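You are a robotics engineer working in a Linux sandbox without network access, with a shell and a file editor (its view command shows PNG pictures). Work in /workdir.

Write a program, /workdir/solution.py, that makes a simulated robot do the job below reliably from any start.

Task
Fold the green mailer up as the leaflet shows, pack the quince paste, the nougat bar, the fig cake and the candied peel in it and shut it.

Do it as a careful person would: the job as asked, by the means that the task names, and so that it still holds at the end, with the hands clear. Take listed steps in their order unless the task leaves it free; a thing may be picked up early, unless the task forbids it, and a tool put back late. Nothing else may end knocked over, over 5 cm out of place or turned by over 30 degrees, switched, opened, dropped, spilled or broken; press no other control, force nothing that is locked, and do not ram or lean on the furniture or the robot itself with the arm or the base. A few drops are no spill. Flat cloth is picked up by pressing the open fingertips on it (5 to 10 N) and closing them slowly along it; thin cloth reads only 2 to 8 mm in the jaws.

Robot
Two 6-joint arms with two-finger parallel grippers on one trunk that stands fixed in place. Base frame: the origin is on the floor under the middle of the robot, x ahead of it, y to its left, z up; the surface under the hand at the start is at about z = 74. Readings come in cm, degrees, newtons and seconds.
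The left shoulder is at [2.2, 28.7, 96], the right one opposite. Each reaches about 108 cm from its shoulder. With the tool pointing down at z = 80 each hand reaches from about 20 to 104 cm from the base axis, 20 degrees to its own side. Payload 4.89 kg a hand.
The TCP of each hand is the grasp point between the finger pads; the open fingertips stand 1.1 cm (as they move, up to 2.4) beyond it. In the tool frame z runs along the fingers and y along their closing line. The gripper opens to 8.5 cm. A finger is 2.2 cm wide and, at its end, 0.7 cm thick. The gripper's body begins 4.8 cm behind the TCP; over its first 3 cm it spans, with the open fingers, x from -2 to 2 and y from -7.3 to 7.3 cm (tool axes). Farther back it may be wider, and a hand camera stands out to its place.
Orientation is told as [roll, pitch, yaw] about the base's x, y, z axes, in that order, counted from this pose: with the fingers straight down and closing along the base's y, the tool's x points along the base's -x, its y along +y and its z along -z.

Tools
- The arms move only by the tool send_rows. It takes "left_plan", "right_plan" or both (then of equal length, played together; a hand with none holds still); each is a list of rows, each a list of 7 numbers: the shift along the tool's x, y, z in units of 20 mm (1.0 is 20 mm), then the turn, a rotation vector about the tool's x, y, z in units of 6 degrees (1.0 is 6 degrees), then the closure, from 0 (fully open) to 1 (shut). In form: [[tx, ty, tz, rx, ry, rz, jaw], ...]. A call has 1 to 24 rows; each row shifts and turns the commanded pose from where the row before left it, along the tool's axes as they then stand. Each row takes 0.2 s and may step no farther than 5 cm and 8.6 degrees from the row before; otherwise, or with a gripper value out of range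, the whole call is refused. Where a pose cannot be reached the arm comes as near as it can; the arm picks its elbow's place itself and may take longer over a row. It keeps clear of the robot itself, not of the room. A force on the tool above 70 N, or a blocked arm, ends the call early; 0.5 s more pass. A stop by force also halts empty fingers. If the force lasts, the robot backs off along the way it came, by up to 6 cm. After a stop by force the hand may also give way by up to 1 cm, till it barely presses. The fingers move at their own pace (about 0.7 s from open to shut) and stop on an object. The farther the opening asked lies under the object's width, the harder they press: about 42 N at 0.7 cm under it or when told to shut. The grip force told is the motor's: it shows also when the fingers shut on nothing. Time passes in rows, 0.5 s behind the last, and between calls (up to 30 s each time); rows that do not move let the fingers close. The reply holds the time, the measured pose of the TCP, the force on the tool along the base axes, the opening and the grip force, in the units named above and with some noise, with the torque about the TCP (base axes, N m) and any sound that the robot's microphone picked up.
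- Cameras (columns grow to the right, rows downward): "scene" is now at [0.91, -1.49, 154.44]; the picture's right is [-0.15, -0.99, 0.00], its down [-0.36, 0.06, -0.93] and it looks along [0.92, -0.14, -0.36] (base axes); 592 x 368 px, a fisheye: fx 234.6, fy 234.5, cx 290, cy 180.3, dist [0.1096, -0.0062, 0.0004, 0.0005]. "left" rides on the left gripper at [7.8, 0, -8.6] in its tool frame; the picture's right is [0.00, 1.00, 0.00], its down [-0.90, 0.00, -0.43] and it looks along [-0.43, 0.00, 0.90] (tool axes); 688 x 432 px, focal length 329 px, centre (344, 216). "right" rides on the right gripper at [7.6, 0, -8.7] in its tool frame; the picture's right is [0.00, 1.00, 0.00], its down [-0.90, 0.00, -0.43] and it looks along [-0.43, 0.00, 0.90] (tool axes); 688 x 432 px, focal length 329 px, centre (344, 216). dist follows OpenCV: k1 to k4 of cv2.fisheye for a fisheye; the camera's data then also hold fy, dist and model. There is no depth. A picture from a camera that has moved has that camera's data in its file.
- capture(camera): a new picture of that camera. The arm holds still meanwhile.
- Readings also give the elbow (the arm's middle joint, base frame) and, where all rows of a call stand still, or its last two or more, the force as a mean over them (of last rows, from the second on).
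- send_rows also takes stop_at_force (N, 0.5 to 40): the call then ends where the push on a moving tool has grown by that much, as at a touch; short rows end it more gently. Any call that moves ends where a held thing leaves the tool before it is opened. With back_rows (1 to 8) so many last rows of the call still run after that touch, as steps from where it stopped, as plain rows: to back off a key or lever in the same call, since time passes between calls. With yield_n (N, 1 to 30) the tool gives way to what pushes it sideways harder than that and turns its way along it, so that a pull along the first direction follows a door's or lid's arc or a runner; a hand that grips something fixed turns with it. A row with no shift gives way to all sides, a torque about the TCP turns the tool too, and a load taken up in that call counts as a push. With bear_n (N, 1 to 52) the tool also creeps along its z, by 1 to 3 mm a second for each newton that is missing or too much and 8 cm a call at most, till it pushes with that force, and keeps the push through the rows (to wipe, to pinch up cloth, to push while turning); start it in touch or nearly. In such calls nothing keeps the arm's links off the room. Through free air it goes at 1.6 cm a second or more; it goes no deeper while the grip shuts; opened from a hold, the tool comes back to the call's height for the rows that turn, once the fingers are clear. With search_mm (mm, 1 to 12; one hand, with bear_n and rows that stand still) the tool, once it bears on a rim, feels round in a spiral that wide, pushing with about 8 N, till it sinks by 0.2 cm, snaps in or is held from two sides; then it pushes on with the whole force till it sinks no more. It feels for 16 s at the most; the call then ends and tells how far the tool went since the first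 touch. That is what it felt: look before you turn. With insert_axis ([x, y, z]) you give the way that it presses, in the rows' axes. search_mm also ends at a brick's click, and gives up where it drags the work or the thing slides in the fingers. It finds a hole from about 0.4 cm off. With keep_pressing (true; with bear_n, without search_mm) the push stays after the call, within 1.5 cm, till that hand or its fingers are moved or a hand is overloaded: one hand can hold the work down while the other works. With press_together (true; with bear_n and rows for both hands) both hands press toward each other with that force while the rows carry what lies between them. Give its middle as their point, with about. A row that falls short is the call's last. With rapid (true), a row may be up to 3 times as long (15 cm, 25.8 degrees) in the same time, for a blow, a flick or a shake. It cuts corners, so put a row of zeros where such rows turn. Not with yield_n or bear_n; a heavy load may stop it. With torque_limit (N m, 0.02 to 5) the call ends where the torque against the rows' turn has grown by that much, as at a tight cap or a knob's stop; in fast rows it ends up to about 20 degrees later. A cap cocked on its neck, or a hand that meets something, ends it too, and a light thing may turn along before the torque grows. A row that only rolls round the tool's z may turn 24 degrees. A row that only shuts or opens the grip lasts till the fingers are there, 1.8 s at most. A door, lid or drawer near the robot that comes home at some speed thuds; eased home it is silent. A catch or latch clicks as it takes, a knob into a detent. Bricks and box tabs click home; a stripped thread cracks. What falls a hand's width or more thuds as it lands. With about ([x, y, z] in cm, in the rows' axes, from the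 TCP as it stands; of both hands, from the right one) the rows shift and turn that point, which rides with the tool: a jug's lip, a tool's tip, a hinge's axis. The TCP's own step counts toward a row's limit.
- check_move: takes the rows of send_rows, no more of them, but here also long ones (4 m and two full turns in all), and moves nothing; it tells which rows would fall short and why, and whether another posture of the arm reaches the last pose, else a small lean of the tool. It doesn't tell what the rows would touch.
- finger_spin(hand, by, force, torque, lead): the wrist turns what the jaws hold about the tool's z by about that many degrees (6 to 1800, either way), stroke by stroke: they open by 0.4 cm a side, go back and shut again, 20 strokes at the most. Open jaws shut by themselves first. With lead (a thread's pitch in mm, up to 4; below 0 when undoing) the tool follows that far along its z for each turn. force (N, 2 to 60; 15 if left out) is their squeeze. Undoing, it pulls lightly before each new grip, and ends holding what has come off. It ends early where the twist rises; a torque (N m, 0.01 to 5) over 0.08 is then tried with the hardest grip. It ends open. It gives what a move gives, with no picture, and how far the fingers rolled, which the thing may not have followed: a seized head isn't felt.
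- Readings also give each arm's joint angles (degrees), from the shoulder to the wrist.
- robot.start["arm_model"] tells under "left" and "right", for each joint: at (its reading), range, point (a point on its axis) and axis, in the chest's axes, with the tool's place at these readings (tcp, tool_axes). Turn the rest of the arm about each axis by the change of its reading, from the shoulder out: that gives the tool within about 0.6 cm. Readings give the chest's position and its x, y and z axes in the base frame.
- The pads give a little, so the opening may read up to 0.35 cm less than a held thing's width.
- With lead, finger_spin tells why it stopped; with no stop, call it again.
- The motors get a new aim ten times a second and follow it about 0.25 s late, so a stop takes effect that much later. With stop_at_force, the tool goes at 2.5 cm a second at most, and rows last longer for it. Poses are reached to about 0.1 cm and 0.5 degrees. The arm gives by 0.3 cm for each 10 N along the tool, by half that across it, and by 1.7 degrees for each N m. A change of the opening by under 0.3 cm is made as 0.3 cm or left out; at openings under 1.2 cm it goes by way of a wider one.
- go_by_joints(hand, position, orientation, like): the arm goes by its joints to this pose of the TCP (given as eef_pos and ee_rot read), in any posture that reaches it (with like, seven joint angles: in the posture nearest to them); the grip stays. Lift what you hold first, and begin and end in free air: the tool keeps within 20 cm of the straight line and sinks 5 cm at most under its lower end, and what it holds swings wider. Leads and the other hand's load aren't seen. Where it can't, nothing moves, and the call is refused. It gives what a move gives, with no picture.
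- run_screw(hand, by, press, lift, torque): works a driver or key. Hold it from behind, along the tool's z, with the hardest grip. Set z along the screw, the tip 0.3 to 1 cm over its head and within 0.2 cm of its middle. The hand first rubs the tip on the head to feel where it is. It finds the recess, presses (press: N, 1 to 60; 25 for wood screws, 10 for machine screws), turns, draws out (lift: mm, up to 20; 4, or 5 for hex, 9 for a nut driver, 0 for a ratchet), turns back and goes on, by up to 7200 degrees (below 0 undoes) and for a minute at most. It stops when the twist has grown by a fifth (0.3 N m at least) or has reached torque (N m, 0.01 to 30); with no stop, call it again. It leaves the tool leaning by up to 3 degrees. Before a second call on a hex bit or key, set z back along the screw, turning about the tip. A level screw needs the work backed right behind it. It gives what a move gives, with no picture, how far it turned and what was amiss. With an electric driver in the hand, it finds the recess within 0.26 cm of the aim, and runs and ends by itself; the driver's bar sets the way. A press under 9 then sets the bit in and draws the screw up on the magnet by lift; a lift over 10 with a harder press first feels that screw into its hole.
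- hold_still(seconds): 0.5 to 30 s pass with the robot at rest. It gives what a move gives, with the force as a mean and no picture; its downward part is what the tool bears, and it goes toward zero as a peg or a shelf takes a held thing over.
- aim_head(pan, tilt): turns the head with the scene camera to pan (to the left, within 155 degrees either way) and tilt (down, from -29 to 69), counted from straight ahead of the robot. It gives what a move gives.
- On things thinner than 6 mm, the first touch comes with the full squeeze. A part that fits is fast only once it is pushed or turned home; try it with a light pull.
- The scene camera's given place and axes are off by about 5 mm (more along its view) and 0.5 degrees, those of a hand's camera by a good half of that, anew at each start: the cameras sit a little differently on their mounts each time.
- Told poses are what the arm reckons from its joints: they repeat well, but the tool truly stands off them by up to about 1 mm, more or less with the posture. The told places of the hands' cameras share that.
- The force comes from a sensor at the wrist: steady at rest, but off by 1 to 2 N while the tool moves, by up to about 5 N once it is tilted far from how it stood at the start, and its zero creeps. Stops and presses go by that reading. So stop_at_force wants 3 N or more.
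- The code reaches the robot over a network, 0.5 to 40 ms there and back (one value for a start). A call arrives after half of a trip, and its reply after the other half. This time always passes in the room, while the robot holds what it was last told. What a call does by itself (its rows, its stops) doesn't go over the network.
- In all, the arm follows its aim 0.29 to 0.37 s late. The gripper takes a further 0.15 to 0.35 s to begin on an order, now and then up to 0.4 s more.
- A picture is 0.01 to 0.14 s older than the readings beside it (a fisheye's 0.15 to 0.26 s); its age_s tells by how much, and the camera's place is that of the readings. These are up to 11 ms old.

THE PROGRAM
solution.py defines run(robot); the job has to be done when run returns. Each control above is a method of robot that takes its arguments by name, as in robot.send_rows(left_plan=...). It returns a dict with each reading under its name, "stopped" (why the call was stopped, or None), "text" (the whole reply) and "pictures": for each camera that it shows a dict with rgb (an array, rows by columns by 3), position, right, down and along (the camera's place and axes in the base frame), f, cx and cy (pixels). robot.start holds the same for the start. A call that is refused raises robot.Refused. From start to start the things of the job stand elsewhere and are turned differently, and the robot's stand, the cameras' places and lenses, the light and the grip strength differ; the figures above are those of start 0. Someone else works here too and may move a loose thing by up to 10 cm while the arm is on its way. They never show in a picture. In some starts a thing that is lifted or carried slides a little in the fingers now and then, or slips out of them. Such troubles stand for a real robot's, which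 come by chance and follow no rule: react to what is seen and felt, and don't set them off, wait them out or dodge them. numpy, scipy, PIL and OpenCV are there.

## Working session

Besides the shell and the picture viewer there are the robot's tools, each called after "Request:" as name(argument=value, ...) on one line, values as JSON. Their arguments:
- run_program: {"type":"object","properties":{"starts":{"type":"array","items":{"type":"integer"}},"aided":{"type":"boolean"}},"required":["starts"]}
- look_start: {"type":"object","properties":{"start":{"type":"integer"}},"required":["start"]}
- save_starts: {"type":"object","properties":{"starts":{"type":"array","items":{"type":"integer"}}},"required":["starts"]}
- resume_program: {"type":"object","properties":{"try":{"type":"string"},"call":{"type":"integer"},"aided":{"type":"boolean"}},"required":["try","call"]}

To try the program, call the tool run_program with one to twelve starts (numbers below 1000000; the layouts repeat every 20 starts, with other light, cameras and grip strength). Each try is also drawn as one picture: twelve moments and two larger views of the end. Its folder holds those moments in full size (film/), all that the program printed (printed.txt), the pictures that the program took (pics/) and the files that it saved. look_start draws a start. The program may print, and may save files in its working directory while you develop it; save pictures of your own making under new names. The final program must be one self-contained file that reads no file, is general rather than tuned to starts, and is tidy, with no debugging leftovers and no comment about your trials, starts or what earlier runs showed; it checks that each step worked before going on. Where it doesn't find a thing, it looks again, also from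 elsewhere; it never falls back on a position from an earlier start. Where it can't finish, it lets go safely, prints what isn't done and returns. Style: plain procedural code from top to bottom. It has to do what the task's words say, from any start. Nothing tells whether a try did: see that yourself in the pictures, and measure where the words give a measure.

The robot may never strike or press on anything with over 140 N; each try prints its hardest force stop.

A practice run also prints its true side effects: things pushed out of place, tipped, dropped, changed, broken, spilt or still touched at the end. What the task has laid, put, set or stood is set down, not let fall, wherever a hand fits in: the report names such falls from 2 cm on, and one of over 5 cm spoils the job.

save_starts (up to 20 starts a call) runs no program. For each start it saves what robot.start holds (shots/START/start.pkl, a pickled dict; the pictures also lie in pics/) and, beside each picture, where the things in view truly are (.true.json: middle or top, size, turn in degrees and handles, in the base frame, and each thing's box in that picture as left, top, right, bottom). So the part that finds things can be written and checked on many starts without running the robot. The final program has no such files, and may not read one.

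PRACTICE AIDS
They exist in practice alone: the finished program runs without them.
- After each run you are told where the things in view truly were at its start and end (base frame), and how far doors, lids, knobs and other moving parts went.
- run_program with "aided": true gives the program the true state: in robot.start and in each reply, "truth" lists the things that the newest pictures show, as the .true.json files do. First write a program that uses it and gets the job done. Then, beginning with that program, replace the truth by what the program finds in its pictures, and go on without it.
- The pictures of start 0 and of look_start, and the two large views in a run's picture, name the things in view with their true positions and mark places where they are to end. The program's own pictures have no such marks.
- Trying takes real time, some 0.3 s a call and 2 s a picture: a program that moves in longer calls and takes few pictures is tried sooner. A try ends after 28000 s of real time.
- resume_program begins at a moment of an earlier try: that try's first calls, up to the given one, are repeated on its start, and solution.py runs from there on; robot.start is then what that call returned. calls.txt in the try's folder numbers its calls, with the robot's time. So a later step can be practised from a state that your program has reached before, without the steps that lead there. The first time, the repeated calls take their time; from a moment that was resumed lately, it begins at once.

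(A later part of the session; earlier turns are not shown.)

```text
truly, at the start (base frame, cm): green mailer middle [61.4, -8.2, 74.1], turned 180.0 degrees; quince paste middle [49.1, 22.9, 74.9], turned 37.0 degrees; green mailer inside top [61.4, -8.6, 74.3], turned 180.0 degrees; nougat bar middle [58.2, 40.0, 74.8], turned 167.0 degrees; fig cake middle [50.8, -47.0, 74.9], turned 58.0 degrees; candied peel middle [43.0, -31.4, 74.8], turned 87.0 degrees; green mailer tuck flap middle [61.4, -33.2, 74.1], turned to -0.0 degrees (shut 90.0, open 0.0); green mailer lid middle [61.4, -25.2, 74.1], turned to -0.0 degrees (shut 90.0, open 0.0); green mailer right lid wing middle [50.5, -25.2, 74.1], turned to 0.0 degrees (shut 90.0, open 0.0); green mailer back wall middle [61.4, -16.8, 74.1], turned to -0.0 degrees (shut 90.0, open 0.0); green mailer left lid wing middle [72.2, -25.2, 74.1], turned to 0.0 degrees (shut 90.0, open 0.0); green mailer right back ear middle [49.4, -16.6, 74.1], turned to 0.0 degrees (shut 90.0, open 0.0); green mailer right front ear middle [49.4, 0.2, 74.1], turned to -0.0 degrees (shut 90.0, open 0.0); green mailer front wall middle [61.4, 0.3, 74.1], turned to 0.0 degrees (shut 90.0, open 0.0); green mailer left back ear middle [73.4, -16.6, 74.1], turned to 0.0 degrees (shut 90.0, open 0.0); green mailer right outer wall middle [48.6, -8.2, 74.1], turned to -0.0 degrees (shut 90.0, open 0.0)
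truly, at the end (base frame, cm): green mailer left wall top middle [54.9, 9.0, 80.0], turned to 87.5 degrees (shut 90.0, open 0.0); green mailer right wall top middle [53.5, -10.0, 79.9], turned to 92.2 degrees (shut 90.0, open 0.0); green mailer left lid wing middle [54.8, 8.1, 77.6], turned to 92.5 degrees (shut 90.0, open 0.0); green mailer right lid wing middle [53.5, -9.1, 77.6], turned to 92.2 degrees (shut 90.0, open 0.0); green mailer left outer wall middle [54.9, 9.4, 77.1], turned to 89.5 degrees (shut 90.0, open 0.0); green mailer right outer wall middle [53.4, -10.3, 77.1], turned to 89.5 degrees (shut 90.0, open 0.0); green mailer left inner wall middle [54.8, 8.7, 77.1], turned to 91.8 degrees (shut 90.0, open 0.0); green mailer right inner wall middle [53.5, -9.6, 77.1], turned to 87.1 degrees (shut 90.0, open 0.0); green mailer lid middle [54.2, -0.5, 79.7], turned to 90.9 degrees (shut 90.0, open 0.0); green mailer tuck flap middle [48.8, -0.1, 77.0], turned to 88.6 degrees (shut 90.0, open 0.0); green mailer front wall middle [48.5, 0.0, 77.0], turned to 89.2 degrees (shut 90.0, open 0.0); green mailer back wall middle [59.7, -0.9, 77.1], turned to 91.2 degrees (shut 90.0, open 0.0)
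truly, parts that move: green mailer tuck flap turns from 90 (shut) to 0 (open) degrees: -0 at the start, -2.1 to 124.9 on the way, 88.6 at the end; green mailer lid turns from 90 (shut) to 0 (open) degrees: -0 at the start, -37.4 to 90.9 on the way, 90.9 at the end; green mailer right lid wing turns from 90 (shut) to 0 (open) degrees: 0 at the start, 0 to 156.8 on the way, 92.2 at the end; green mailer back wall turns from 90 (shut) to 0 (open) degrees: -0 at the start, -0.2 to 153.9 on the way, 91.2 at the end; green mailer left lid wing turns from 90 (shut) to 0 (open) degrees: 0 at the start, 0 to 156.9 on the way, 92.5 at the end; green mailer right back ear turns from 90 (shut) to 0 (open) degrees: 0 at the start, -51.2 to 148.5 on the way, 89.5 at the end; green mailer right front ear turns from 90 (shut) to 0 (open) degrees: -0 at the start, -21 to 147.1 on the way, 89.5 at the end; green mailer front wall turns from 90 (shut) to 0 (open) degrees: 0 at the start, -0.1 to 143.9 on the way, 89.2 at the end
Backing off: stopped in row 4 (right hand): the force on the tool passed its limit at 70 N (the readings are from after the stop); the commanded pose is now the measured one
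The mailer is folded, packed and shut.

start 419: the program ran to its end; ended at 865 s after 386 calls; force stops 0; side effects: none; picture: runs/081_start419/film.png
truly, at the start (base frame, cm): green mailer middle [67.2, 22.2, 74.1], turned 142.0 degrees; quince paste middle [89.5, 30.9, 74.9], turned -73.0 degrees; green mailer inside top [66.9, 21.9, 74.3], turned 142.0 degrees; nougat bar middle [65.6, 46.9, 74.8], turned 180.0 degrees; fig cake middle [54.4, -9.6, 74.9], turned -68.0 degrees; candied peel middle [57.5, -18.4, 74.8], turned 75.0 degrees; green mailer right front ear middle [62.9, 36.2, 74.1], turned to -0.0 degrees (shut 90.0, open 0.0); green mailer tuck flap middle [51.7, 2.6, 74.1], turned to -0.0 degrees (shut 90.0, open 0.0); green mailer right wall top middle [54.6, 32.1, 74.1], turned to 0.0 degrees (shut 90.0, open 0.0); green mailer right outer wall middle [57.1, 30.1, 74.1], turned to -0.0 degrees (shut 90.0, open 0.0); green mailer right inner wall middle [52.1, 34.0, 74.1], turned to 0.0 degrees (shut 90.0, open 0.0); green mailer front wall middle [72.4, 28.9, 74.1], turned to 0.0 degrees (shut 90.0, open 0.0); green mailer left lid wing middle [65.1, 2.1, 74.1], turned to 0.0 degrees (shut 90.0, open 0.0); green mailer lid middle [56.7, 8.9, 74.1], turned to -0.0 degrees (shut 90.0, open 0.0); green mailer right back ear middle [52.5, 23.0, 74.1], turned to 0.0 degrees (shut 90.0, open 0.0); green mailer left back ear middle [71.4, 8.2, 74.1], turned to 0.0 degrees (shut 90.0, open 0.0)
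truly, at the end (base frame, cm): green mailer right wall top middle [59.0, -9.4, 80.0], turned to 90.1 degrees (shut 90.0, open 0.0); green mailer left wall top middle [58.0, 9.6, 80.0], turned to 89.3 degrees (shut 90.0, open 0.0); green mailer right lid wing middle [59.0, -8.4, 77.6], turned to 93.6 degrees (shut 90.0, open 0.0); green mailer left lid wing middle [58.1, 8.7, 77.6], turned to 92.3 degrees (shut 90.0, open 0.0); green mailer right outer wall middle [59.0, -9.7, 77.1], turned to 89.5 degrees (shut 90.0, open 0.0); green mailer left outer wall middle [58.0, 10.0, 77.1], turned to 89.5 degrees (shut 90.0, open 0.0); green mailer right inner wall middle [59.0, -9.0, 77.1], turned to 89.2 degrees (shut 90.0, open 0.0); green mailer left inner wall middle [58.0, 9.2, 77.1], turned to 90.0 degrees (shut 90.0, open 0.0); green mailer lid middle [58.5, 0.1, 79.7], turned to 91.1 degrees (shut 90.0, open 0.0); green mailer front wall middle [52.8, -0.2, 77.0], turned to 89.1 degrees (shut 90.0, open 0.0); green mailer tuck flap middle [53.1, -0.2, 76.9], turned to 88.5 degrees (shut 90.0, open 0.0); green mailer back wall middle [64.1, 0.4, 77.1], turned to 91.3 degrees (shut 90.0, open 0.0)
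truly, parts that move: green mailer right front ear turns from 90 (shut) to 0 (open) degrees: -0 at the start, -17.4 to 150.6 on the way, 89.5 at the end; green mailer tuck flap turns from 90 (shut) to 0 (open) degrees: -0 at the start, -2.7 to 122.2 on the way, 88.5 at the end; green mailer right wall top turns from 90 (shut) to 0 (open) degrees: 0 at the start, 0 to 99.6 on the way, 90.1 at the end; green mailer right outer wall turns from 90 (shut) to 0 (open) degrees: -0 at the start, -0 to 90.4 on the way, 89.5 at the end; green mailer right inner wall turns from 90 (shut) to 0 (open) degrees: 0 at the start, 0 to 110.5 on the way, 89.2 at the end; green mailer front wall turns from 90 (shut) to 0 (open) degrees: 0 at the start, 0 to 142.6 on the way, 89.1 at the end; green mailer left lid wing turns from 90 (shut) to 0 (open) degrees: 0 at the start, 0 to 156.5 on the way, 92.3 at the end; green mailer lid turns from 90 (shut) to 0 (open) degrees: -0 at the start, -38.4 to 91.1 on the way, 91.1 at the end
The mailer is folded, packed and shut.

start 404: the program ran to its end; ended at 838 s after 379 calls; force stops 0; side effects: none; picture: runs/081_start404/film.png
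truly, at the start (base frame, cm): green mailer middle [54.4, -8.0, 74.1], turned -87.0 degrees; quince paste middle [74.0, 30.1, 74.9], turned -173.0 degrees; green mailer inside top [54.8, -8.0, 74.3], turned -87.0 degrees; nougat bar middle [69.8, 16.0, 74.8], turned 44.0 degrees; fig cake middle [83.1, -26.7, 74.9], turned 17.0 degrees; candied peel middle [55.7, -36.5, 74.8], turned 34.0 degrees; green mailer right inner wall middle [55.4, -27.2, 74.1], turned to 0.0 degrees (shut 90.0, open 0.0); green mailer right wall top middle [55.2, -24.0, 74.1], turned to 0.0 degrees (shut 90.0, open 0.0); green mailer right back ear middle [63.4, -19.5, 74.1], turned to 0.0 degrees (shut 90.0, open 0.0); green mailer right outer wall middle [55.1, -20.8, 74.1], turned to -0.0 degrees (shut 90.0, open 0.0); green mailer right lid wing middle [72.0, -17.9, 74.1], turned to 0.0 degrees (shut 90.0, open 0.0); green mailer left inner wall middle [53.4, 11.1, 74.1], turned to 0.0 degrees (shut 90.0, open 0.0); green mailer left back ear middle [62.1, 4.4, 74.1], turned to 0.0 degrees (shut 90.0, open 0.0); green mailer right front ear middle [46.6, -20.4, 74.1], turned to -0.0 degrees (shut 90.0, open 0.0); green mailer left lid wing middle [70.8, 3.7, 74.1], turned to 0.0 degrees (shut 90.0, open 0.0); green mailer left wall top middle [53.5, 7.9, 74.1], turned to 0.0 degrees (shut 90.0, open 0.0)
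truly, at the end (base frame, cm): green mailer left wall top middle [56.4, 9.0, 80.0], turned to 88.3 degrees (shut 90.0, open 0.0); green mailer right wall top middle [54.3, -9.9, 79.9], turned to 92.5 degrees (shut 90.0, open 0.0); green mailer left lid wing middle [56.4, 8.1, 77.6], turned to 92.3 degrees (shut 90.0, open 0.0); green mailer right lid wing middle [54.5, -9.0, 77.6], turned to 92.5 degrees (shut 90.0, open 0.0); green mailer left outer wall middle [56.5, 9.4, 77.1], turned to 89.5 degrees (shut 90.0, open 0.0); green mailer right outer wall middle [54.3, -10.2, 77.1], turned to 89.5 degrees (shut 90.0, open 0.0); green mailer left inner wall middle [56.4, 8.6, 77.1], turned to 91.0 degrees (shut 90.0, open 0.0); green mailer right inner wall middle [54.4, -9.5, 77.1], turned to 86.8 degrees (shut 90.0, open 0.0); green mailer lid middle [55.4, -0.4, 79.7], turned to 91.1 degrees (shut 90.0, open 0.0); green mailer front wall middle [49.7, 0.2, 77.0], turned to 89.1 degrees (shut 90.0, open 0.0); green mailer tuck flap middle [50.0, 0.2, 76.9], turned to 88.5 degrees (shut 90.0, open 0.0); green mailer back wall middle [60.9, -1.1, 77.1], turned to 91.3 degrees (shut 90.0, open 0.0)
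truly, parts that move: green mailer right inner wall turns from 90 (shut) to 0 (open) degrees: 0 at the start, 0 to 109.6 on the way, 86.8 at the end; green mailer right wall top turns from 90 (shut) to 0 (open) degrees: 0 at the start, 0 to 99.5 on the way, 92.5 at the end; green mailer right back ear turns from 90 (shut) to 0 (open) degrees: 0 at the start, -51.5 to 147.3 on the way, 89.5 at the end; green mailer right outer wall turns from 90 (shut) to 0 (open) degrees: -0 at the start, -0 to 90.4 on the way, 89.5 at the end; green mailer right lid wing turns from 90 (shut) to 0 (open) degrees: 0 at the start, 0 to 157 on the way, 92.5 at the end; green mailer left inner wall turns from 90 (shut) to 0 (open) degrees: 0 at the start, 0 to 110.8 on the way, 91 at the end; green mailer left back ear turns from 90 (shut) to 0 (open) degrees: 0 at the start, -51.5 to 143.2 on the way, 89.5 at the end; green mailer right front ear turns from 90 (shut) to 0 (open) degrees: -0 at the start, -19.2 to 145 on the way, 89.5 at the end
The mailer is folded, packed and shut.

start 403: the program ran to its end; ended at 800 s after 360 calls; force stops 0; side effects: none; picture: runs/081_start403/film.png
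truly, at the start (base frame, cm): green mailer middle [70.7, -9.6, 74.1], turned -99.0 degrees; quince paste middle [75.2, 21.0, 74.9], turned 39.0 degrees; green mailer inside top [71.1, -9.7, 74.3], turned -99.0 degrees; nougat bar middle [63.7, 29.5, 74.8], turned -138.0 degrees; fig cake middle [59.0, -34.9, 74.9], turned -1.0 degrees; candied peel middle [71.8, -39.5, 74.8], turned 150.0 degrees; green mailer right inner wall middle [67.9, -28.6, 74.1], turned to 0.0 degrees (shut 90.0, open 0.0); green mailer right wall top middle [68.3, -25.4, 74.1], turned to 0.0 degrees (shut 90.0, open 0.0); green mailer right front ear middle [60.6, -20.2, 74.1], turned to -0.0 degrees (shut 90.0, open 0.0); green mailer right outer wall middle [68.8, -22.2, 74.1], turned to -0.0 degrees (shut 90.0, open 0.0); green mailer left front ear middle [64.1, 3.5, 74.1], turned to -0.0 degrees (shut 90.0, open 0.0); green mailer right back ear middle [77.2, -22.7, 74.1], turned to 0.0 degrees (shut 90.0, open 0.0); green mailer left inner wall middle [73.5, 9.3, 74.1], turned to 0.0 degrees (shut 90.0, open 0.0); green mailer left wall top middle [73.1, 6.2, 74.1], turned to 0.0 degrees (shut 90.0, open 0.0); green mailer left outer wall middle [72.6, 3.0, 74.1], turned to -0.0 degrees (shut 90.0, open 0.0); green mailer front wall middle [62.3, -8.3, 74.1], turned to 0.0 degrees (shut 90.0, open 0.0)
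truly, at the end (base frame, cm): green mailer right wall top middle [62.8, -9.7, 80.0], turned to 88.3 degrees (shut 90.0, open 0.0); green mailer left wall top middle [62.8, 9.3, 79.9], turned to 91.3 degrees (shut 90.0, open 0.0); green mailer right lid wing middle [62.8, -8.8, 77.6], turned to 91.8 degrees (shut 90.0, open 0.0); green mailer left lid wing middle [62.8, 8.4, 77.6], turned to 93.1 degrees (shut 90.0, open 0.0); green mailer right outer wall middle [62.8, -10.1, 77.1], turned to 89.5 degrees (shut 90.0, open 0.0); green mailer left outer wall middle [62.8, 9.7, 77.1], turned to 89.5 degrees (shut 90.0, open 0.0); green mailer right inner wall middle [62.8, -9.3, 77.1], turned to 91.0 degrees (shut 90.0, open 0.0); green mailer left inner wall middle [62.8, 8.9, 77.1], turned to 88.0 degrees (shut 90.0, open 0.0); green mailer lid middle [62.8, -0.2, 79.7], turned to 91.2 degrees (shut 90.0, open 0.0); green mailer front wall middle [57.1, -0.2, 77.0], turned to 89.2 degrees (shut 90.0, open 0.0); green mailer tuck flap middle [57.4, -0.2, 76.9], turned to 88.4 degrees (shut 90.0, open 0.0); green mailer back wall middle [68.3, -0.2, 77.1], turned to 91.2 degrees (shut 90.0, open 0.0)
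truly, parts that move: green mailer right inner wall turns from 90 (shut) to 0 (open) degrees: 0 at the start, 0 to 100.3 on the way, 91 at the end; green mailer right wall top turns from 90 (shut) to 0 (open) degrees: 0 at the start, 0 to 99.5 on the way, 88.3 at the end; green mailer right front ear turns from 90 (shut) to 0 (open) degrees: -0 at the start, -20.8 to 147.8 on the way, 89.5 at the end; green mailer right outer wall turns from 90 (shut) to 0 (open) degrees: -0 at the start, -0 to 90.4 on the way, 89.5 at the end; green mailer left front ear turns from 90 (shut) to 0 (open) degrees: -0 at the start, -20.8 to 148.3 on the way, 89.5 at the end; green mailer right back ear turns from 90 (shut) to 0 (open) degrees: 0 at the start, -51.2 to 145.1 on the way, 89.5 at the end; green mailer left inner wall turns from 90 (shut) to 0 (open) degrees: 0 at the start, 0 to 110.6 on the way, 88 at the end; green mailer left wall top turns from 90 (shut) to 0 (open) degrees: 0 at the start, -0.7 to 94.2 on the way, 91.3 at the end
The mailer is folded, packed and shut.

start 407: the program ran to its end; ended at 797 s after 359 calls; force stops 0; side effects: none; picture: runs/081_start407/film.png
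truly, at the start (base frame, cm): green mailer middle [76.9, 11.0, 74.1], turned -165.0 degrees; quince paste middle [62.3, 34.4, 74.9], turned 3.0 degrees; green mailer inside top [77.0, 10.6, 74.3], turned -165.0 degrees; nougat bar middle [74.3, 40.1, 74.8], turned -25.0 degrees; fig cake middle [68.5, -37.6, 74.9], turned -32.0 degrees; candied peel middle [74.1, -22.9, 74.8], turned 88.0 degrees; green mailer right front ear middle [63.2, 16.1, 74.1], turned to -0.0 degrees (shut 90.0, open 0.0); green mailer front wall middle [74.7, 19.2, 74.1], turned to 0.0 degrees (shut 90.0, open 0.0); green mailer right outer wall middle [64.6, 7.7, 74.1], turned to -0.0 degrees (shut 90.0, open 0.0); green mailer right wall top middle [61.4, 6.9, 74.1], turned to 0.0 degrees (shut 90.0, open 0.0); green mailer right inner wall middle [58.4, 6.1, 74.1], turned to 0.0 degrees (shut 90.0, open 0.0); green mailer right lid wing middle [70.8, -8.2, 74.1], turned to 0.0 degrees (shut 90.0, open 0.0); green mailer left front ear middle [86.3, 22.2, 74.1], turned to -0.0 degrees (shut 90.0, open 0.0); green mailer tuck flap middle [83.3, -13.1, 74.1], turned to -0.0 degrees (shut 90.0, open 0.0); green mailer right back ear middle [67.5, -0.2, 74.1], turned to 0.0 degrees (shut 90.0, open 0.0); green mailer lid middle [81.2, -5.4, 74.1], turned to -0.0 degrees (shut 90.0, open 0.0)
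truly, at the end (base frame, cm): green mailer right wall top middle [63.5, -9.6, 79.9], turned to 91.1 degrees (shut 90.0, open 0.0); green mailer left wall top middle [63.7, 9.4, 80.0], turned to 87.4 degrees (shut 90.0, open 0.0); green mailer right lid wing middle [63.5, -8.7, 77.7], turned to 91.9 degrees (shut 90.0, open 0.0); green mailer left lid wing middle [63.7, 8.5, 77.7], turned to 92.8 degrees (shut 90.0, open 0.0); green mailer right outer wall middle [63.5, -9.9, 77.1], turned to 89.5 degrees (shut 90.0, open 0.0); green mailer left outer wall middle [63.7, 9.8, 77.1], turned to 89.5 degrees (shut 90.0, open 0.0); green mailer right inner wall middle [63.5, -9.2, 77.1], turned to 88.2 degrees (shut 90.0, open 0.0); green mailer left inner wall middle [63.7, 9.0, 77.1], turned to 91.9 degrees (shut 90.0, open 0.0); green mailer lid middle [63.6, -0.1, 79.8], turned to 90.5 degrees (shut 90.0, open 0.0); green mailer tuck flap middle [58.2, 0.0, 77.1], turned to 89.1 degrees (shut 90.0, open 0.0); green mailer front wall middle [57.9, 0.0, 77.0], turned to 89.2 degrees (shut 90.0, open 0.0); green mailer back wall middle [69.2, -0.2, 77.1], turned to 91.2 degrees (shut 90.0, open 0.0)
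truly, parts that move: green mailer right front ear turns from 90 (shut) to 0 (open) degrees: -0 at the start, -18.6 to 148.8 on the way, 89.5 at the end; green mailer front wall turns from 90 (shut) to 0 (open) degrees: 0 at the start, -0.5 to 143 on the way, 89.2 at the end; green mailer right outer wall turns from 90 (shut) to 0 (open) degrees: -0 at the start, -0 to 90.4 on the way, 89.5 at the end; green mailer right wall top turns from 90 (shut) to 0 (open) degrees: 0 at the start, 0 to 99.5 on the way, 91.1 at the end; green mailer right inner wall turns from 90 (shut) to 0 (open) degrees: 0 at the start, 0 to 109.5 on the way, 88.2 at the end; green mailer right lid wing turns from 90 (shut) to 0 (open) degrees: 0 at the start, 0 to 156.1 on the way, 91.9 at the end; green mailer left front ear turns from 90 (shut) to 0 (open) degrees: -0 at the start, -18.6 to 149.1 on the way, 89.5 at the end; green mailer tuck flap turns from 90 (shut) to 0 (open) degrees: -0 at the start, -4.2 to 121.8 on the way, 89.1 at the end
The mailer is folded, packed and shut.

start 409: the program ran to its end; ended at 792 s after 360 calls; force stops 0; side effects: none; picture: runs/081_start409/film.png
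truly, at the start (base frame, cm): green mailer middle [71.4, 10.8, 74.1], turned -35.0 degrees; quince paste middle [69.4, 40.1, 74.9], turned -168.0 degrees; green mailer inside top [71.6, 11.1, 74.3], turned -35.0 degrees; nougat bar middle [78.6, 47.9, 74.8], turned 165.0 degrees; fig cake middle [60.2, -17.9, 74.9], turned -171.0 degrees; candied peel middle [88.0, -13.4, 74.8], turned 122.0 degrees; green mailer front wall middle [66.6, 3.8, 74.1], turned to 0.0 degrees (shut 90.0, open 0.0); green mailer left front ear middle [56.8, 10.7, 74.1], turned to -0.0 degrees (shut 90.0, open 0.0); green mailer right front ear middle [76.5, -2.9, 74.1], turned to -0.0 degrees (shut 90.0, open 0.0); green mailer left lid wing middle [72.1, 31.0, 74.1], turned to 0.0 degrees (shut 90.0, open 0.0); green mailer left back ear middle [66.3, 24.5, 74.1], turned to 0.0 degrees (shut 90.0, open 0.0); green mailer left inner wall middle [55.6, 21.7, 74.1], turned to 0.0 degrees (shut 90.0, open 0.0); green mailer left wall top middle [58.2, 19.9, 74.1], turned to 0.0 degrees (shut 90.0, open 0.0); green mailer left outer wall middle [60.9, 18.0, 74.1], turned to -0.0 degrees (shut 90.0, open 0.0); green mailer right outer wall middle [81.9, 3.6, 74.1], turned to -0.0 degrees (shut 90.0, open 0.0); green mailer right wall top middle [84.6, 1.7, 74.1], turned to 0.0 degrees (shut 90.0, open 0.0)
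truly, at the end (base frame, cm): green mailer left wall top middle [64.1, 9.6, 80.0], turned to 89.7 degrees (shut 90.0, open 0.0); green mailer right wall top middle [64.7, -9.5, 80.0], turned to 88.0 degrees (shut 90.0, open 0.0); green mailer left lid wing middle [64.1, 8.7, 77.6], turned to 92.6 degrees (shut 90.0, open 0.0); green mailer right lid wing middle [64.7, -8.5, 77.6], turned to 93.1 degrees (shut 90.0, open 0.0); green mailer left outer wall middle [64.1, 9.9, 77.1], turned to 89.5 degrees (shut 90.0, open 0.0); green mailer right outer wall middle [64.7, -9.8, 77.1], turned to 89.5 degrees (shut 90.0, open 0.0); green mailer left inner wall middle [64.1, 9.2, 77.1], turned to 89.6 degrees (shut 90.0, open 0.0); green mailer right inner wall middle [64.7, -9.1, 77.1], turned to 91.2 degrees (shut 90.0, open 0.0); green mailer lid middle [64.4, 0.1, 79.7], turned to 91.1 degrees (shut 90.0, open 0.0); green mailer front wall middle [58.7, -0.1, 77.0], turned to 89.1 degrees (shut 90.0, open 0.0); green mailer tuck flap middle [59.0, -0.1, 76.9], turned to 88.4 degrees (shut 90.0, open 0.0); green mailer back wall middle [70.0, 0.2, 77.1], turned to 91.3 degrees (shut 90.0, open 0.0)
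truly, parts that move: green mailer front wall turns from 90 (shut) to 0 (open) degrees: 0 at the start, 0 to 144.6 on the way, 89.1 at the end; green mailer left front ear turns from 90 (shut) to 0 (open) degrees: -0 at the start, -23.1 to 147.6 on the way, 89.5 at the end; green mailer right front ear turns from 90 (shut) to 0 (open) degrees: -0 at the start, -23.1 to 147.2 on the way, 89.5 at the end; green mailer left lid wing turns from 90 (shut) to 0 (open) degrees: 0 at the start, 0 to 157.2 on the way, 92.6 at the end; green mailer left back ear turns from 90 (shut) to 0 (open) degrees: 0 at the start, -52.4 to 147.3 on the way, 89.5 at the end; green mailer left inner wall turns from 90 (shut) to 0 (open) degrees: 0 at the start, 0 to 109.2 on the way, 89.6 at the end; green mailer left wall top turns from 90 (shut) to 0 (open) degrees: 0 at the start, -0.7 to 96.5 on the way, 89.7 at the end; green mailer left outer wall turns from 90 (shut) to 0 (open) degrees: -0 at the start, -0.1 to 90.4 on the way, 89.5 at the end
The mailer is folded, packed and shut.
```

```bash
cd /workdir && cmp main.py solution.py && wc -l solution.py && ls runs | tail -20 && cat runs/081_start418/printed.txt && grep -n -i -B6 -A4 "force\b.*70\|stopped" runs/081_start418/calls.txt | head -80
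```

```text
1211 solution.py
073_start311
074_start304
075_start304
076_start304
077_start304
078_start304
079_start304
080_start304
081_start403
081_start404
081_start407
081_start409
081_start412
081_start413
081_start414
081_start415
081_start416
081_start417
081_start418
081_start419
Backing off: stopped in row 4 (right hand): the force on the tool passed its limit at 70 N (the readings are from after the stop); the commanded pose is now the measured one
The mailer is folded, packed and shut.
```

```bash
cd /workdir && ls runs/081_start418 runs/081_start418/pics | head -100; head -30 runs/081_start418/calls.txt
```

```text
runs/081_start418:
calls.txt
film
film.png
pics
printed.txt
solution.py

runs/081_start418/pics:
000_left.json
000_left.png
000_right.json
000_right.png
000_scene.json
000_scene.png
002_right.json
002_right.png
003_left.json
003_left.png
005_right.json
005_right.png
006_left.json
006_left.png
009_right.json
009_right.png
010_left.json
010_left.png
012_right.json
012_right.png
013_left.json
013_left.png
016_right.json
016_right.png
017_left.json
017_left.png
019_right.json
019_right.png
020_left.json
020_left.png
023_left.json
023_left.png
037_right.json
037_right.png
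052_right.json
052_right.png
053_left.json
053_left.png
055_right.json
055_right.png
056_left.json
056_left.png
059_right.json
059_right.png
060_left.json
060_left.png
074_right.json
074_right.png
075_left.json
075_left.png
088_right.json
088_right.png
089_left.json
089_left.png
114_right.json
114_right.png
115_left.json
115_left.png
132_right.json
132_right.png
133_left.json
133_left.png
143_right.json
143_right.png
144_left.json
144_left.png
161_right.json
161_right.png
162_left.json
162_left.png
182_right.json
182_right.png
183_left.json
183_left.png
203_right.json
203_right.png
204_left.json
204_left.png
240_right.json
240_right.png
241_left.json
241_left.png
278_right.json
278_right.png
279_left.json
279_left.png
283_left.json
283_left.png
294_right.json
294_right.png
295_left.json
1 2.2 s send_rows
2 2.2 s capture
3 2.2 s capture
4 4.6 s send_rows
5 4.6 s capture
6 4.7 s capture
7 7.6 s send_rows
8 7.6 s capture
9 7.6 s capture
10 11.2 s send_rows
11 11.2 s capture
12 11.3 s capture
13 16.8 s send_rows
14 16.9 s capture
15 16.9 s capture
16 19.3 s send_rows
17 19.3 s capture
18 19.3 s capture
19 22.8 s send_rows
20 22.8 s capture
21 24.2 s send_rows
22 25.9 s send_rows
23 28.4 s send_rows
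24 29.8 s send_rows
25 32.1 s send_rows
26 34.2 s send_rows
27 36.3 s send_rows
28 37.8 s send_rows
29 39.3 s send_rows
30 43.2 s send_rows
```

View /workdir/runs/081_start418/film.png

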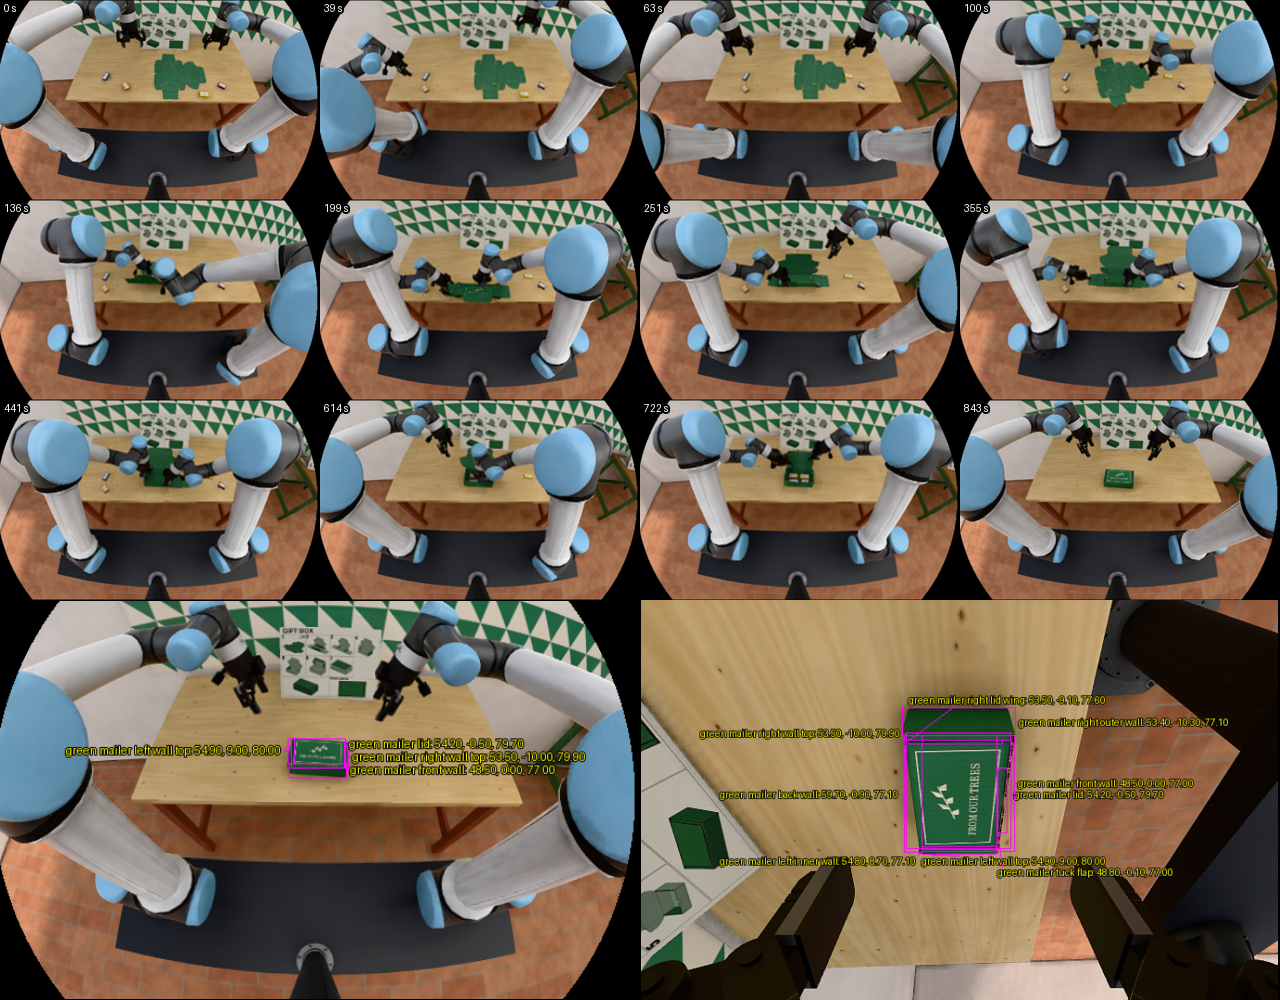

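```bash
cd /workdir && sed -n 1,420p solution.py
```

```text
"""Fold the green mailer, pack the four sweets in it and shut it.

Lengths are in cm and angles in degrees. The mailer's own frame has u to the right along the front wall,
v from the front wall to the lid and w up, with its origin on the table under the middle of the floor panel.
Work on one side is written for the right side (side = 1) and mirrored for the left (side = -1).
"""
import re
from itertools import product

import cv2
import numpy as np
from scipy import ndimage
from scipy.spatial.transform import Rotation

U, V, W = np.eye(3)
TABLE = 74.0
OPEN = 8.5
HAND = {1: 'right', -1: 'left'}
SHOULDERS = np.array([(2.2, -28.7), (2.2, 28.7)])

# Tool axes with the fingers straight down, named after the side on which the hand camera stands.
CAMERA_FRONT = np.array([-V, -U, -W]).T
CAMERA_OUTSIDE = np.array([U, -V, -W]).T

# Length, width and height of each carton, and its range of hue and least saturation where the table looks like WOOD.
SWEETS = {
    'quince paste': ((6.2, 4.0, 1.8), (23, 35), 0.65),
    'candied peel': ((6.4, 3.8, 1.7), (41, 55), 0.65),
    'fig cake': ((5.6, 4.2, 1.8), (295, 350), 0.3),
    'nougat bar': ((7.0, 3.4, 1.7), (195, 230), 0.3),
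}
WOOD = np.array([200, 165, 110])

state = {}


class Trouble(Exception):
    """A step could not be carried out."""


# ---------------------------------------------------------------- geometry

def vec(*values):
    return np.array(values, float)


def sin(angle):
    return np.sin(np.radians(angle))


def cos(angle):
    return np.cos(np.radians(angle))


def turn(axis, angle):
    return Rotation.from_rotvec(axis * np.radians(angle)).as_matrix()


def wrap(angle, period=360):
    return (angle + period / 2) % period - period / 2


def to_base(point, place=None):
    """A point of the mailer's frame in the base frame; place is the mailer's x, y and yaw."""
    x, y, yaw = state['place'] if place is None else place
    return vec(x, y, TABLE) + np.asarray(point, float) @ turn(W, yaw).T


def tip_length(gap):
    """How far the fingertips stand beyond the TCP at this opening."""
    return np.sqrt(5.75 ** 2 - (gap / 2 - 0.57) ** 2) - 3.32


def tip_radius(axes, direction):
    """Half the size of the shut fingertips along a direction."""
    return 1.1 * abs(direction @ axes[:, 0]) + 0.7 * abs(direction @ axes[:, 1])


def pose(tip, axes, gap=0.0, side=1, place=None, shut_to=None):
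    """The hand's pose that has the middle of the fingertips at a point of the mailer's frame.

    With shut_to, the fingertips get there once the jaws have closed to that opening.
    """
    place = state['place'] if place is None else place
    mirror = np.diag([side, 1, 1])
    axes = turn(W, place[2]) @ mirror @ axes @ np.diag([1, side, 1])
    length = tip_length(gap if shut_to is None else shut_to)
    return to_base(mirror @ np.asarray(tip, float), place) - length * axes[:, 2], axes, gap


def base_pose(tip, axes, gap=0.0, side=1):
    """As pose, in a frame that faces the robot: u is the distance to the side and v the base's x."""
    return pose(tip, axes, gap, side, place=(0, 0, -90))


def shifted(target, by=(0, 0, 0), back=0.0, gap=None):
    """A pose moved along the base's axes and drawn back along its own fingers."""
    position, axes, old_gap = target
    return position + np.asarray(by, float) - back * axes[:, 2], axes, old_gap if gap is None else gap


# ---------------------------------------------------------------- moving the arms

def measured(side):
    reply, hand = state['reply'], HAND[side]
    axes = Rotation.from_euler('xyz', reply[hand + '_ee_rot'], degrees=True).as_matrix() @ np.diag([-1, 1, -1])
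    return vec(*reply[hand + '_eef_pos']), axes


def finger_gap(side):
    return state['reply'][HAND[side] + '_finger_gap']


def holding(side):
    return state['reply'][HAND[side] + '_finger_force'] > 2.5 and finger_gap(side) > 0.15


def take_reply(reply):
    state['reply'] = reply
    state['clicks'] += sum(line.count('click') for line in reply['text'].splitlines() if line.startswith('heard'))


def wait(seconds):
    take_reply(state['robot'].hold_still(seconds=seconds))


def between(start, goal, step, swing):
    """Even steps of both hands from one pair of poses to the next."""
    spin = {s: Rotation.from_matrix(start[s][1].T @ goal[s][1]).as_rotvec() for s in HAND}
    need = max(max(np.linalg.norm(goal[s][0] - start[s][0]) / step, np.degrees(np.linalg.norm(spin[s])) / swing)
               for s in HAND)
    count = max(1, int(np.ceil(need - 1e-6)))
    return [{s: (start[s][0] + (goal[s][0] - start[s][0]) * k / count,
                 start[s][1] @ Rotation.from_rotvec(spin[s] * k / count).as_matrix(), goal[s][2]) for s in HAND}
            for k in range(1, count + 1)]


def row(start, goal):
    shift = start[1].T @ (goal[0] - start[0]) / 2
    spin = np.degrees(Rotation.from_matrix(start[1].T @ goal[1]).as_rotvec()) / 6
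    return [float(x) for x in (*shift, *spin, np.clip(1 - goal[2] / OPEN, 0, 1))]


def take_out_drift(sides):
    """Rows are relative and their errors add up: a hand that rests unloaded is where it was last told to be."""
    for side in sides:
        position, (aim, axes, gap) = measured(side)[0], state['aim'][side]
        force = np.linalg.norm(state['reply'][HAND[side] + '_contact_force'])
        if force < 3 and not holding(side) and np.linalg.norm(position - aim) < 0.4:
            state['aim'] = {**state['aim'], side: (position, axes, gap)}


def move(ways, step=4.0, swing=8.0, hold=0, touch=None, carrying=False):
    """Lead the hands, given as {side: pose or list of poses}, along their ways together.

    With touch, the move ends where it meets that force and True is returned.
    """
    ways = {s: way if isinstance(way, list) else [way] for s, way in ways.items()}
    todo = [state['aim']]
    for k in range(max(map(len, ways.values()))):
        goal = {s: ways[s][min(k, len(ways[s]) - 1)] if s in ways else state['aim'][s] for s in HAND}
        todo += between(todo[-1], goal, step, swing)
    todo = todo[1:] + todo[-1:] * hold
    options = {'stop_at_force': touch} if touch else {}
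    while todo:
        part = [state['aim']] + todo[:24]
        plans = {HAND[s] + '_plan': [row(a[s], b[s]) for a, b in zip(part, part[1:])] for s in HAND}
        take_reply(state['robot'].send_rows(**plans, **options))
        stopped, text = state['reply']['stopped'], state['reply']['text']
        if not stopped and not re.search('out of reach|short', text):
            state['aim'], todo = part[-1], todo[24:]
            if not todo:
                take_out_drift([s for s in HAND if np.allclose(part[-2][s][0], part[-1][s][0])
                                and part[0][s][2] == part[-1][s][2]])
            continue
        found = re.search(r'row (\d+)', text)
        done = min(int(found.group(1)) if found else 1, len(part) - 1) - 1
        state['aim'] = {s: (*measured(s), todo[done][s][2]) for s in HAND}
        if stopped and 'held thing' in stopped and not carrying:
            # Card that slides between or off the fingers is no loss: go on.
            todo = between(state['aim'], todo[done], step, swing) + todo[done + 1:]
        elif stopped and touch and 'held thing' not in stopped:
            return True
        else:
            raise Trouble(stopped or 'a pose is out of reach')
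    return False


def set_jaws(side, gap):
    move({side: shifted(state['aim'][side], gap=gap)}, hold=4)


def look_pose(side, slant=0):
    """High beside the mailer with the hand camera on it, swung by slant toward the lid."""
    swing = turn(W, slant)
    return pose(swing @ vec(16, -1, 27), swing @ turn(V, 17) @ CAMERA_OUTSIDE, OPEN, side)


def aside(side, gap=0.0):
    """Between the look pose and the work, clear of the lid."""
    return pose((25, -3, 19), turn(V, 20) @ CAMERA_FRONT, gap, side)


# ---------------------------------------------------------------- seeing

# The right half of the blank. Each panel has its parent, the crease it turns about (a point and the axis)
# and its outline. The floor's own angle is its tilt when the half-folded blank rocks back onto its lid.
HALF_BLANK = {
    'floor': (None, (0, 5.65), -U, [(9.83, -5.65), (9.83, 5.65)]),
    'front wall': ('floor', (0, -5.65), -U, [(9.5, -11.32), (9.5, -5.65)]),
    'back wall': ('floor', (0, 5.65), U, [(9.5, 5.65), (9.5, 11.45)]),
    'lid': ('back wall', (0, 11.45), U, [(8.7, 11.45), (8.7, 22.39)]),
    'tuck flap': ('lid', (0, 22.39), U, [(8.17, 22.39), (8.17, 25.7), (7.45, 26.9), (6.3, 27.4)]),
    '# front ear': ('front wall', (9.5, 0), -V,
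                    [(9.5, -5.85), (14.57, -5.85), (14.57, -9.6), (12.1, -10.95), (9.5, -11.1)]),
    '# back ear': ('back wall', (9.5, 0), -V, [(9.5, 5.85), (14.57, 5.85), (14.57, 9.6), (12.1, 10.95), (9.5, 11.1)]),
    '# outer wall': ('floor', (9.83, 0), -V, [(9.83, -5.7), (15.64, -5.7), (15.64, 5.7), (9.83, 5.7)]),
    '# wall top': ('# outer wall', (15.64, 0), -V, [(15.64, -5.3), (16.31, -5.3), (16.31, 5.3), (15.64, 5.3)]),
    '# inner wall': ('# wall top', (16.31, 0), -V, [(16.31, -5.25), (21.72, -5.0), (21.72, 5.0), (16.31, 5.25)]),
    '# wing': ('lid', (8.7, 0), -V,
               [(8.7, 11.75), (10, 12.2), (11.3, 13.25), (12.5, 14.75), (13.45, 16.5), (13.45, 20.05), (8.7, 21.7)]),
}


def whole_blank():
    panels = {}
    for name, (parent, point, axis, outline) in HALF_BLANK.items():
        point, outline = vec(*point, 0.15), np.array([(*corner, 0.15) for corner in outline])
        if '#' not in name:
            panels[name] = parent, point, axis, np.vstack([outline, outline[::-1] * (-1, 1, 1)])
            continue
        for side, hand in HAND.items():
            mirror = vec(side, 1, 1)
            panels[name.replace('#', hand)] = parent.replace('#', hand), point * mirror, axis * side, outline * mirror
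    return panels


PANELS = whole_blank()
FLAT = dict.fromkeys(PANELS, 0.0)


def folded_panels(place, folds):
    """The outline and the normal of each panel in the base frame."""
    frames, result = {None: (turn(W, place[2]), to_base((0, 0, 0), place))}, []
    for name, (parent, point, axis, outline) in PANELS.items():
        (axes, origin), bend = frames[parent], turn(axis, folds[name])
        axes, origin = frames[name] = axes @ bend, origin + axes @ (point - bend @ point)
        result.append((origin + outline @ axes.T, axes[:, 2]))
    return result


def capture(side):
    """A picture of this hand's camera, with masks of its green parts and of what the open fingers leave free."""
    picture = dict(state['robot'].capture(camera=HAND[side])['pictures'][HAND[side]], side=side)
    picture['smooth'] = cv2.GaussianBlur(picture['rgb'].astype(np.float32), (0, 0), 0.8)
    red, green, blue = cv2.split(picture['smooth'])
    picture['green'] = ((green > 1.15 * red + 3) & (green > blue)).astype(np.float32)
    picture['free'] = np.ones_like(red)
    finger = np.array([(1.3, 0.8), (0, 0.8), (0, 0.57), (0.4, 0.57), (0.3, 0.28), (0.31, 0.08), (0.52, 0.08),
                       (0.8, 0.33), (1.3, 0.52)])
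    for sign in (1, -1):
        corners = finger * (sign, 1) * picture['f'] + (picture['cx'], picture['cy'])
        cv2.fillPoly(picture['free'], [corners.astype(np.int32)], 0)
    # What lies within the green, such as print, cut edges and cartons, tells nothing about the mailer's outline.
    joined = cv2.morphologyEx(picture['green'], cv2.MORPH_CLOSE, cv2.getStructuringElement(cv2.MORPH_ELLIPSE, (11, 11)))
    picture['telling'] = picture['free'] * (ndimage.binary_fill_holes(joined) == picture['green'])
    return picture


def camera_frame(picture, mount=None):
    """The camera's place and axes, corrected by how it sits on its mount (a shift and a turn in its own axes)."""
    mount = state['mount'][picture['side']] if mount is None else mount
    axes = np.array([picture['right'], picture['down'], picture['along']]).T
    return picture['position'] + axes @ mount[:3], axes @ turn(mount[3:], 1)


def project(picture, points, mount=None):
    position, axes = camera_frame(picture, mount)
    local = (points - position) @ axes
    return picture['f'] * local[..., :2] / np.maximum(local[..., 2:], 1) + (picture['cx'], picture['cy'])


def on_plane(picture, pixels, height):
    position, axes = camera_frame(picture)
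    local = (np.reshape(pixels, (-1, 2)) - (picture['cx'], picture['cy'])) / picture['f']
    rays = np.column_stack([local, np.ones(len(local))]) @ axes.T
    return position + rays * ((TABLE + height - position[2]) / np.minimum(rays[:, 2:], -0.01))


def from_above(picture, layer, xs, ys, height=0.0):
    """A layer of the picture as it falls on a level grid, with rows along x."""
    pixels = project(picture, np.stack(np.broadcast_arrays(xs[:, None], ys, TABLE + height), -1)).astype(np.float32)
    return cv2.remap(picture[layer], pixels, None, cv2.INTER_LINEAR)


def misfit(pictures, place, folds, blur, mounts=None):
    """Where the mailer, drawn in this place and with these folds, differs from the green in the pictures."""
    panels, parts = folded_panels(place, folds), []
    for picture in pictures:
        mount = mounts[picture['side']] if mounts else None
        rows, columns = picture['green'].shape
        eye, size = camera_frame(picture, mount)[0], (columns // 4, rows // 4)
        drawn = np.zeros((2 * rows, 2 * columns), np.uint8)
        for outline, normal in panels:
            face = outline + 0.15 * normal * np.sign(normal @ (eye - outline[0]))
            corners = np.round((2 * project(picture, face, mount) + 0.5) * 16).astype(np.int32)
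            cv2.fillPoly(drawn, [corners], 255, shift=4)
        drawn = cv2.resize(drawn, (columns, rows), interpolation=cv2.INTER_AREA) / np.float32(255)
        difference = cv2.resize((drawn - picture['green']) * picture['telling'], size, interpolation=cv2.INTER_AREA)
        parts.append(cv2.GaussianBlur(difference, (0, 0), blur).ravel())
    return np.concatenate(parts)


def settle(errors, values, nudges, stiffness, blurs=(3, 3, 1.5, 1.5, 0.7, 0.7, 0.7)):
    """Gauss-Newton from coarse to fine; stiffness ties each value to its first guess."""
    first, values, tie = np.array(values, float), np.array(values, float), np.diag(stiffness) ** 2
    for blur in blurs:
        error = errors(values, blur)
        slopes = np.array([(errors(values + nudge, blur) - errors(values - nudge, blur)) / (2 * nudge.sum())
                           for nudge in np.diag(nudges)])
        values -= np.linalg.solve(slopes @ slopes.T + tie, slopes @ error + tie @ (values - first))
    return values


def agreement(pictures, place, folds):
    """How well the drawn mailer is covered by green, from 0 to 1."""
    missing = np.maximum(misfit(pictures, place, folds, 0.3), 0).sum()
    whole = misfit([dict(picture, green=0 * picture['green']) for picture in pictures], place, folds, 0.3).sum()
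    return 1 - (missing + 100) / (whole + 100)


def find_blank(pictures):
    """The place of the flat blank: its outline is tried at every yaw on a view from above."""
    xs, ys = np.arange(0, 130.0), np.arange(-85, 85.0)
    green = sum(from_above(p, 'green', xs, ys) * from_above(p, 'free', xs, ys) for p in pictures)
    seen = sum(from_above(p, 'free', xs, ys) for p in pictures)
    votes = ((2 * green - seen) / np.maximum(seen, 1)).astype(np.float32)
    tries = []
    for yaw in range(-180, 180, 5):
        shape = np.zeros((61, 61), np.float32)
        for outline, _ in folded_panels((30, 30, yaw), FLAT):
            cv2.fillPoly(shape, [np.round(outline[:, 1::-1]).astype(np.int32)], 1)
        _, score, _, (column, line) = cv2.minMaxLoc(cv2.matchTemplate(votes, shape, cv2.TM_CCORR))
        tries.append((score, xs[line + 30], ys[column + 30], yaw))
    place = settle(lambda place, blur: misfit(pictures, place, FLAT, blur), max(tries)[1:], (0.1, 0.1, 0.3), [0.01] * 3)
    return place if agreement(pictures, place, FLAT) > 0.9 else None


def rectangles(picture, masks, height, fill):
    """The area in pixels, place, length and width of each patch that looks like a rectangle lying over the table."""
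    for mask in masks:
        for contour in cv2.findContours(mask.astype(np.uint8), cv2.RETR_LIST, cv2.CHAIN_APPROX_SIMPLE)[0]:
            hull = cv2.convexHull(contour)
            corners = on_plane(picture, hull, height)[:, :2].astype(np.float32)
            (x, y), size, yaw = cv2.minAreaRect(corners)
            if cv2.contourArea(hull) > 60 and x > state['edge'] and cv2.contourArea(corners) > fill * np.prod(size):
                yield cv2.contourArea(hull), vec(x, y, yaw + 90 * (size[1] > size[0])), max(size), min(size)


def find_sweets(pictures, height=1.75):
    """The x, y and yaw of each carton: a white label with the carton's colour round it. The nearest view counts.

    One that has fallen near the mailer may show no label, and is then known by its colour alone.
    """
    labelled, plain = [], []
    for picture in pictures:
        red, green, blue = cv2.split(picture['smooth'])
        wood = (red > green) & (green > 1.22 * blue) & (green > 0.72 * red) & (red > 80)
        if not wood.any():
            continue
        balanced = picture['smooth'] * (WOOD / np.median(picture['smooth'][wood], axis=0)).astype(np.float32)
        hue, saturation, value = cv2.split(cv2.cvtColor(balanced, cv2.COLOR_RGB2HSV))
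        coloured = {name: picture['free'] * ((low < hue) & (hue < high) & (saturation > least))
                    for name, (_, (low, high), least) in SWEETS.items()}
        pale = (saturation < 0.32) & ((hue < 130) | (saturation < 0.15))
        whites = [pale & (value > least) for least in (100, 135, 170)]
        for area, place, length, width in rectangles(picture, whites, height, 0.75):
            rim = [(a * (length / 2 + out), b * (width / 2 + out), height) for out in (0.3, 0.5, 0.7, 0.9)
                   for t in np.linspace(-1, 1, 9) for a, b in ((t, 1), (t, -1), (1, t), (-1, t))]
            pixels = project(picture, to_base(rim, place)).astype(np.float32)[None]
            on_rim = {name: cv2.remap(layer, pixels, None, cv2.INTER_NEAREST).mean()
                      for name, layer in dict(coloured, free=picture['free']).items()}
            if 3.4 < length < 6.5 and 1.5 < width < 3.8 and on_rim['free'] == 1:
                labelled += [(area, name, place) for name in SWEETS if on_rim[name] > 0.15]
        for name in state['fallen']:
            mask = cv2.morphologyEx(coloured[name] * (value > 25), cv2.MORPH_OPEN, np.ones((3, 3)))
            plain += [(area, name, place) for area, place, length, width in rectangles(picture, [mask], 1.6, 0.55)
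                      if 3 < length < 10 and 1.4 < width < 6.5 and np.hypot(*(place - state['place'])[:2]) < 32]
    return {name: place for found in (plain, labelled) for _, name, place in sorted(found, key=lambda f: f[0])}


def find_edge(pictures):
    """The x of the table's near edge, where the wood gives way to the redder floor."""
    xs, ys, lines = np.arange(25, 75, 0.1), np.arange(-36, 37.0), []
    for picture in pictures:
        red, green, _ = cv2.split(from_above(picture, 'smooth', xs, ys))
        usable = (from_above(picture, 'free', xs, ys) > 0.99) & (green < red)
        lines.append(np.ma.array(green / (red + 1), mask=~usable))
    lines = np.ma.hstack(lines)
    seen = lines.count(axis=1) > 15
    xs, profile = xs[seen], np.ma.median(lines[seen], axis=1).filled()
    steps = np.convolve(profile, [1] * 15 + [-1] * 15, 'valid') / 15
    return xs[np.argmax(steps) + 15] if steps.max() > 0.08 else None


def guesses(name):
    """The angles to try for a crease; the three creases of a side wall are tried together."""
    if 'outer wall' not in name:
        return [{name: angle} for angle in range(-40, 91 if name == 'lid' else 161, 10)]
    names = name, name.replace('outer wall', 'wall top'), name.replace('outer', 'inner')
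    sprung = [(outer, *rest) for outer in range(0, 76, 15) for rest in ((0, 0), (45, 10), (45, 40), (45, 75))]
    return [dict(zip(names, angles)) for angles in sprung + [(90, 90, 90)]]


def fit_mailer(pictures, place, folds, changed):
    """The mailer's place and folds that best match the pictures; the changed creases may stand at any angle."""
    def cost(place, folds):
        return np.square(misfit(pictures, place, folds, 1)).sum()

    def errors(values, blur):
```

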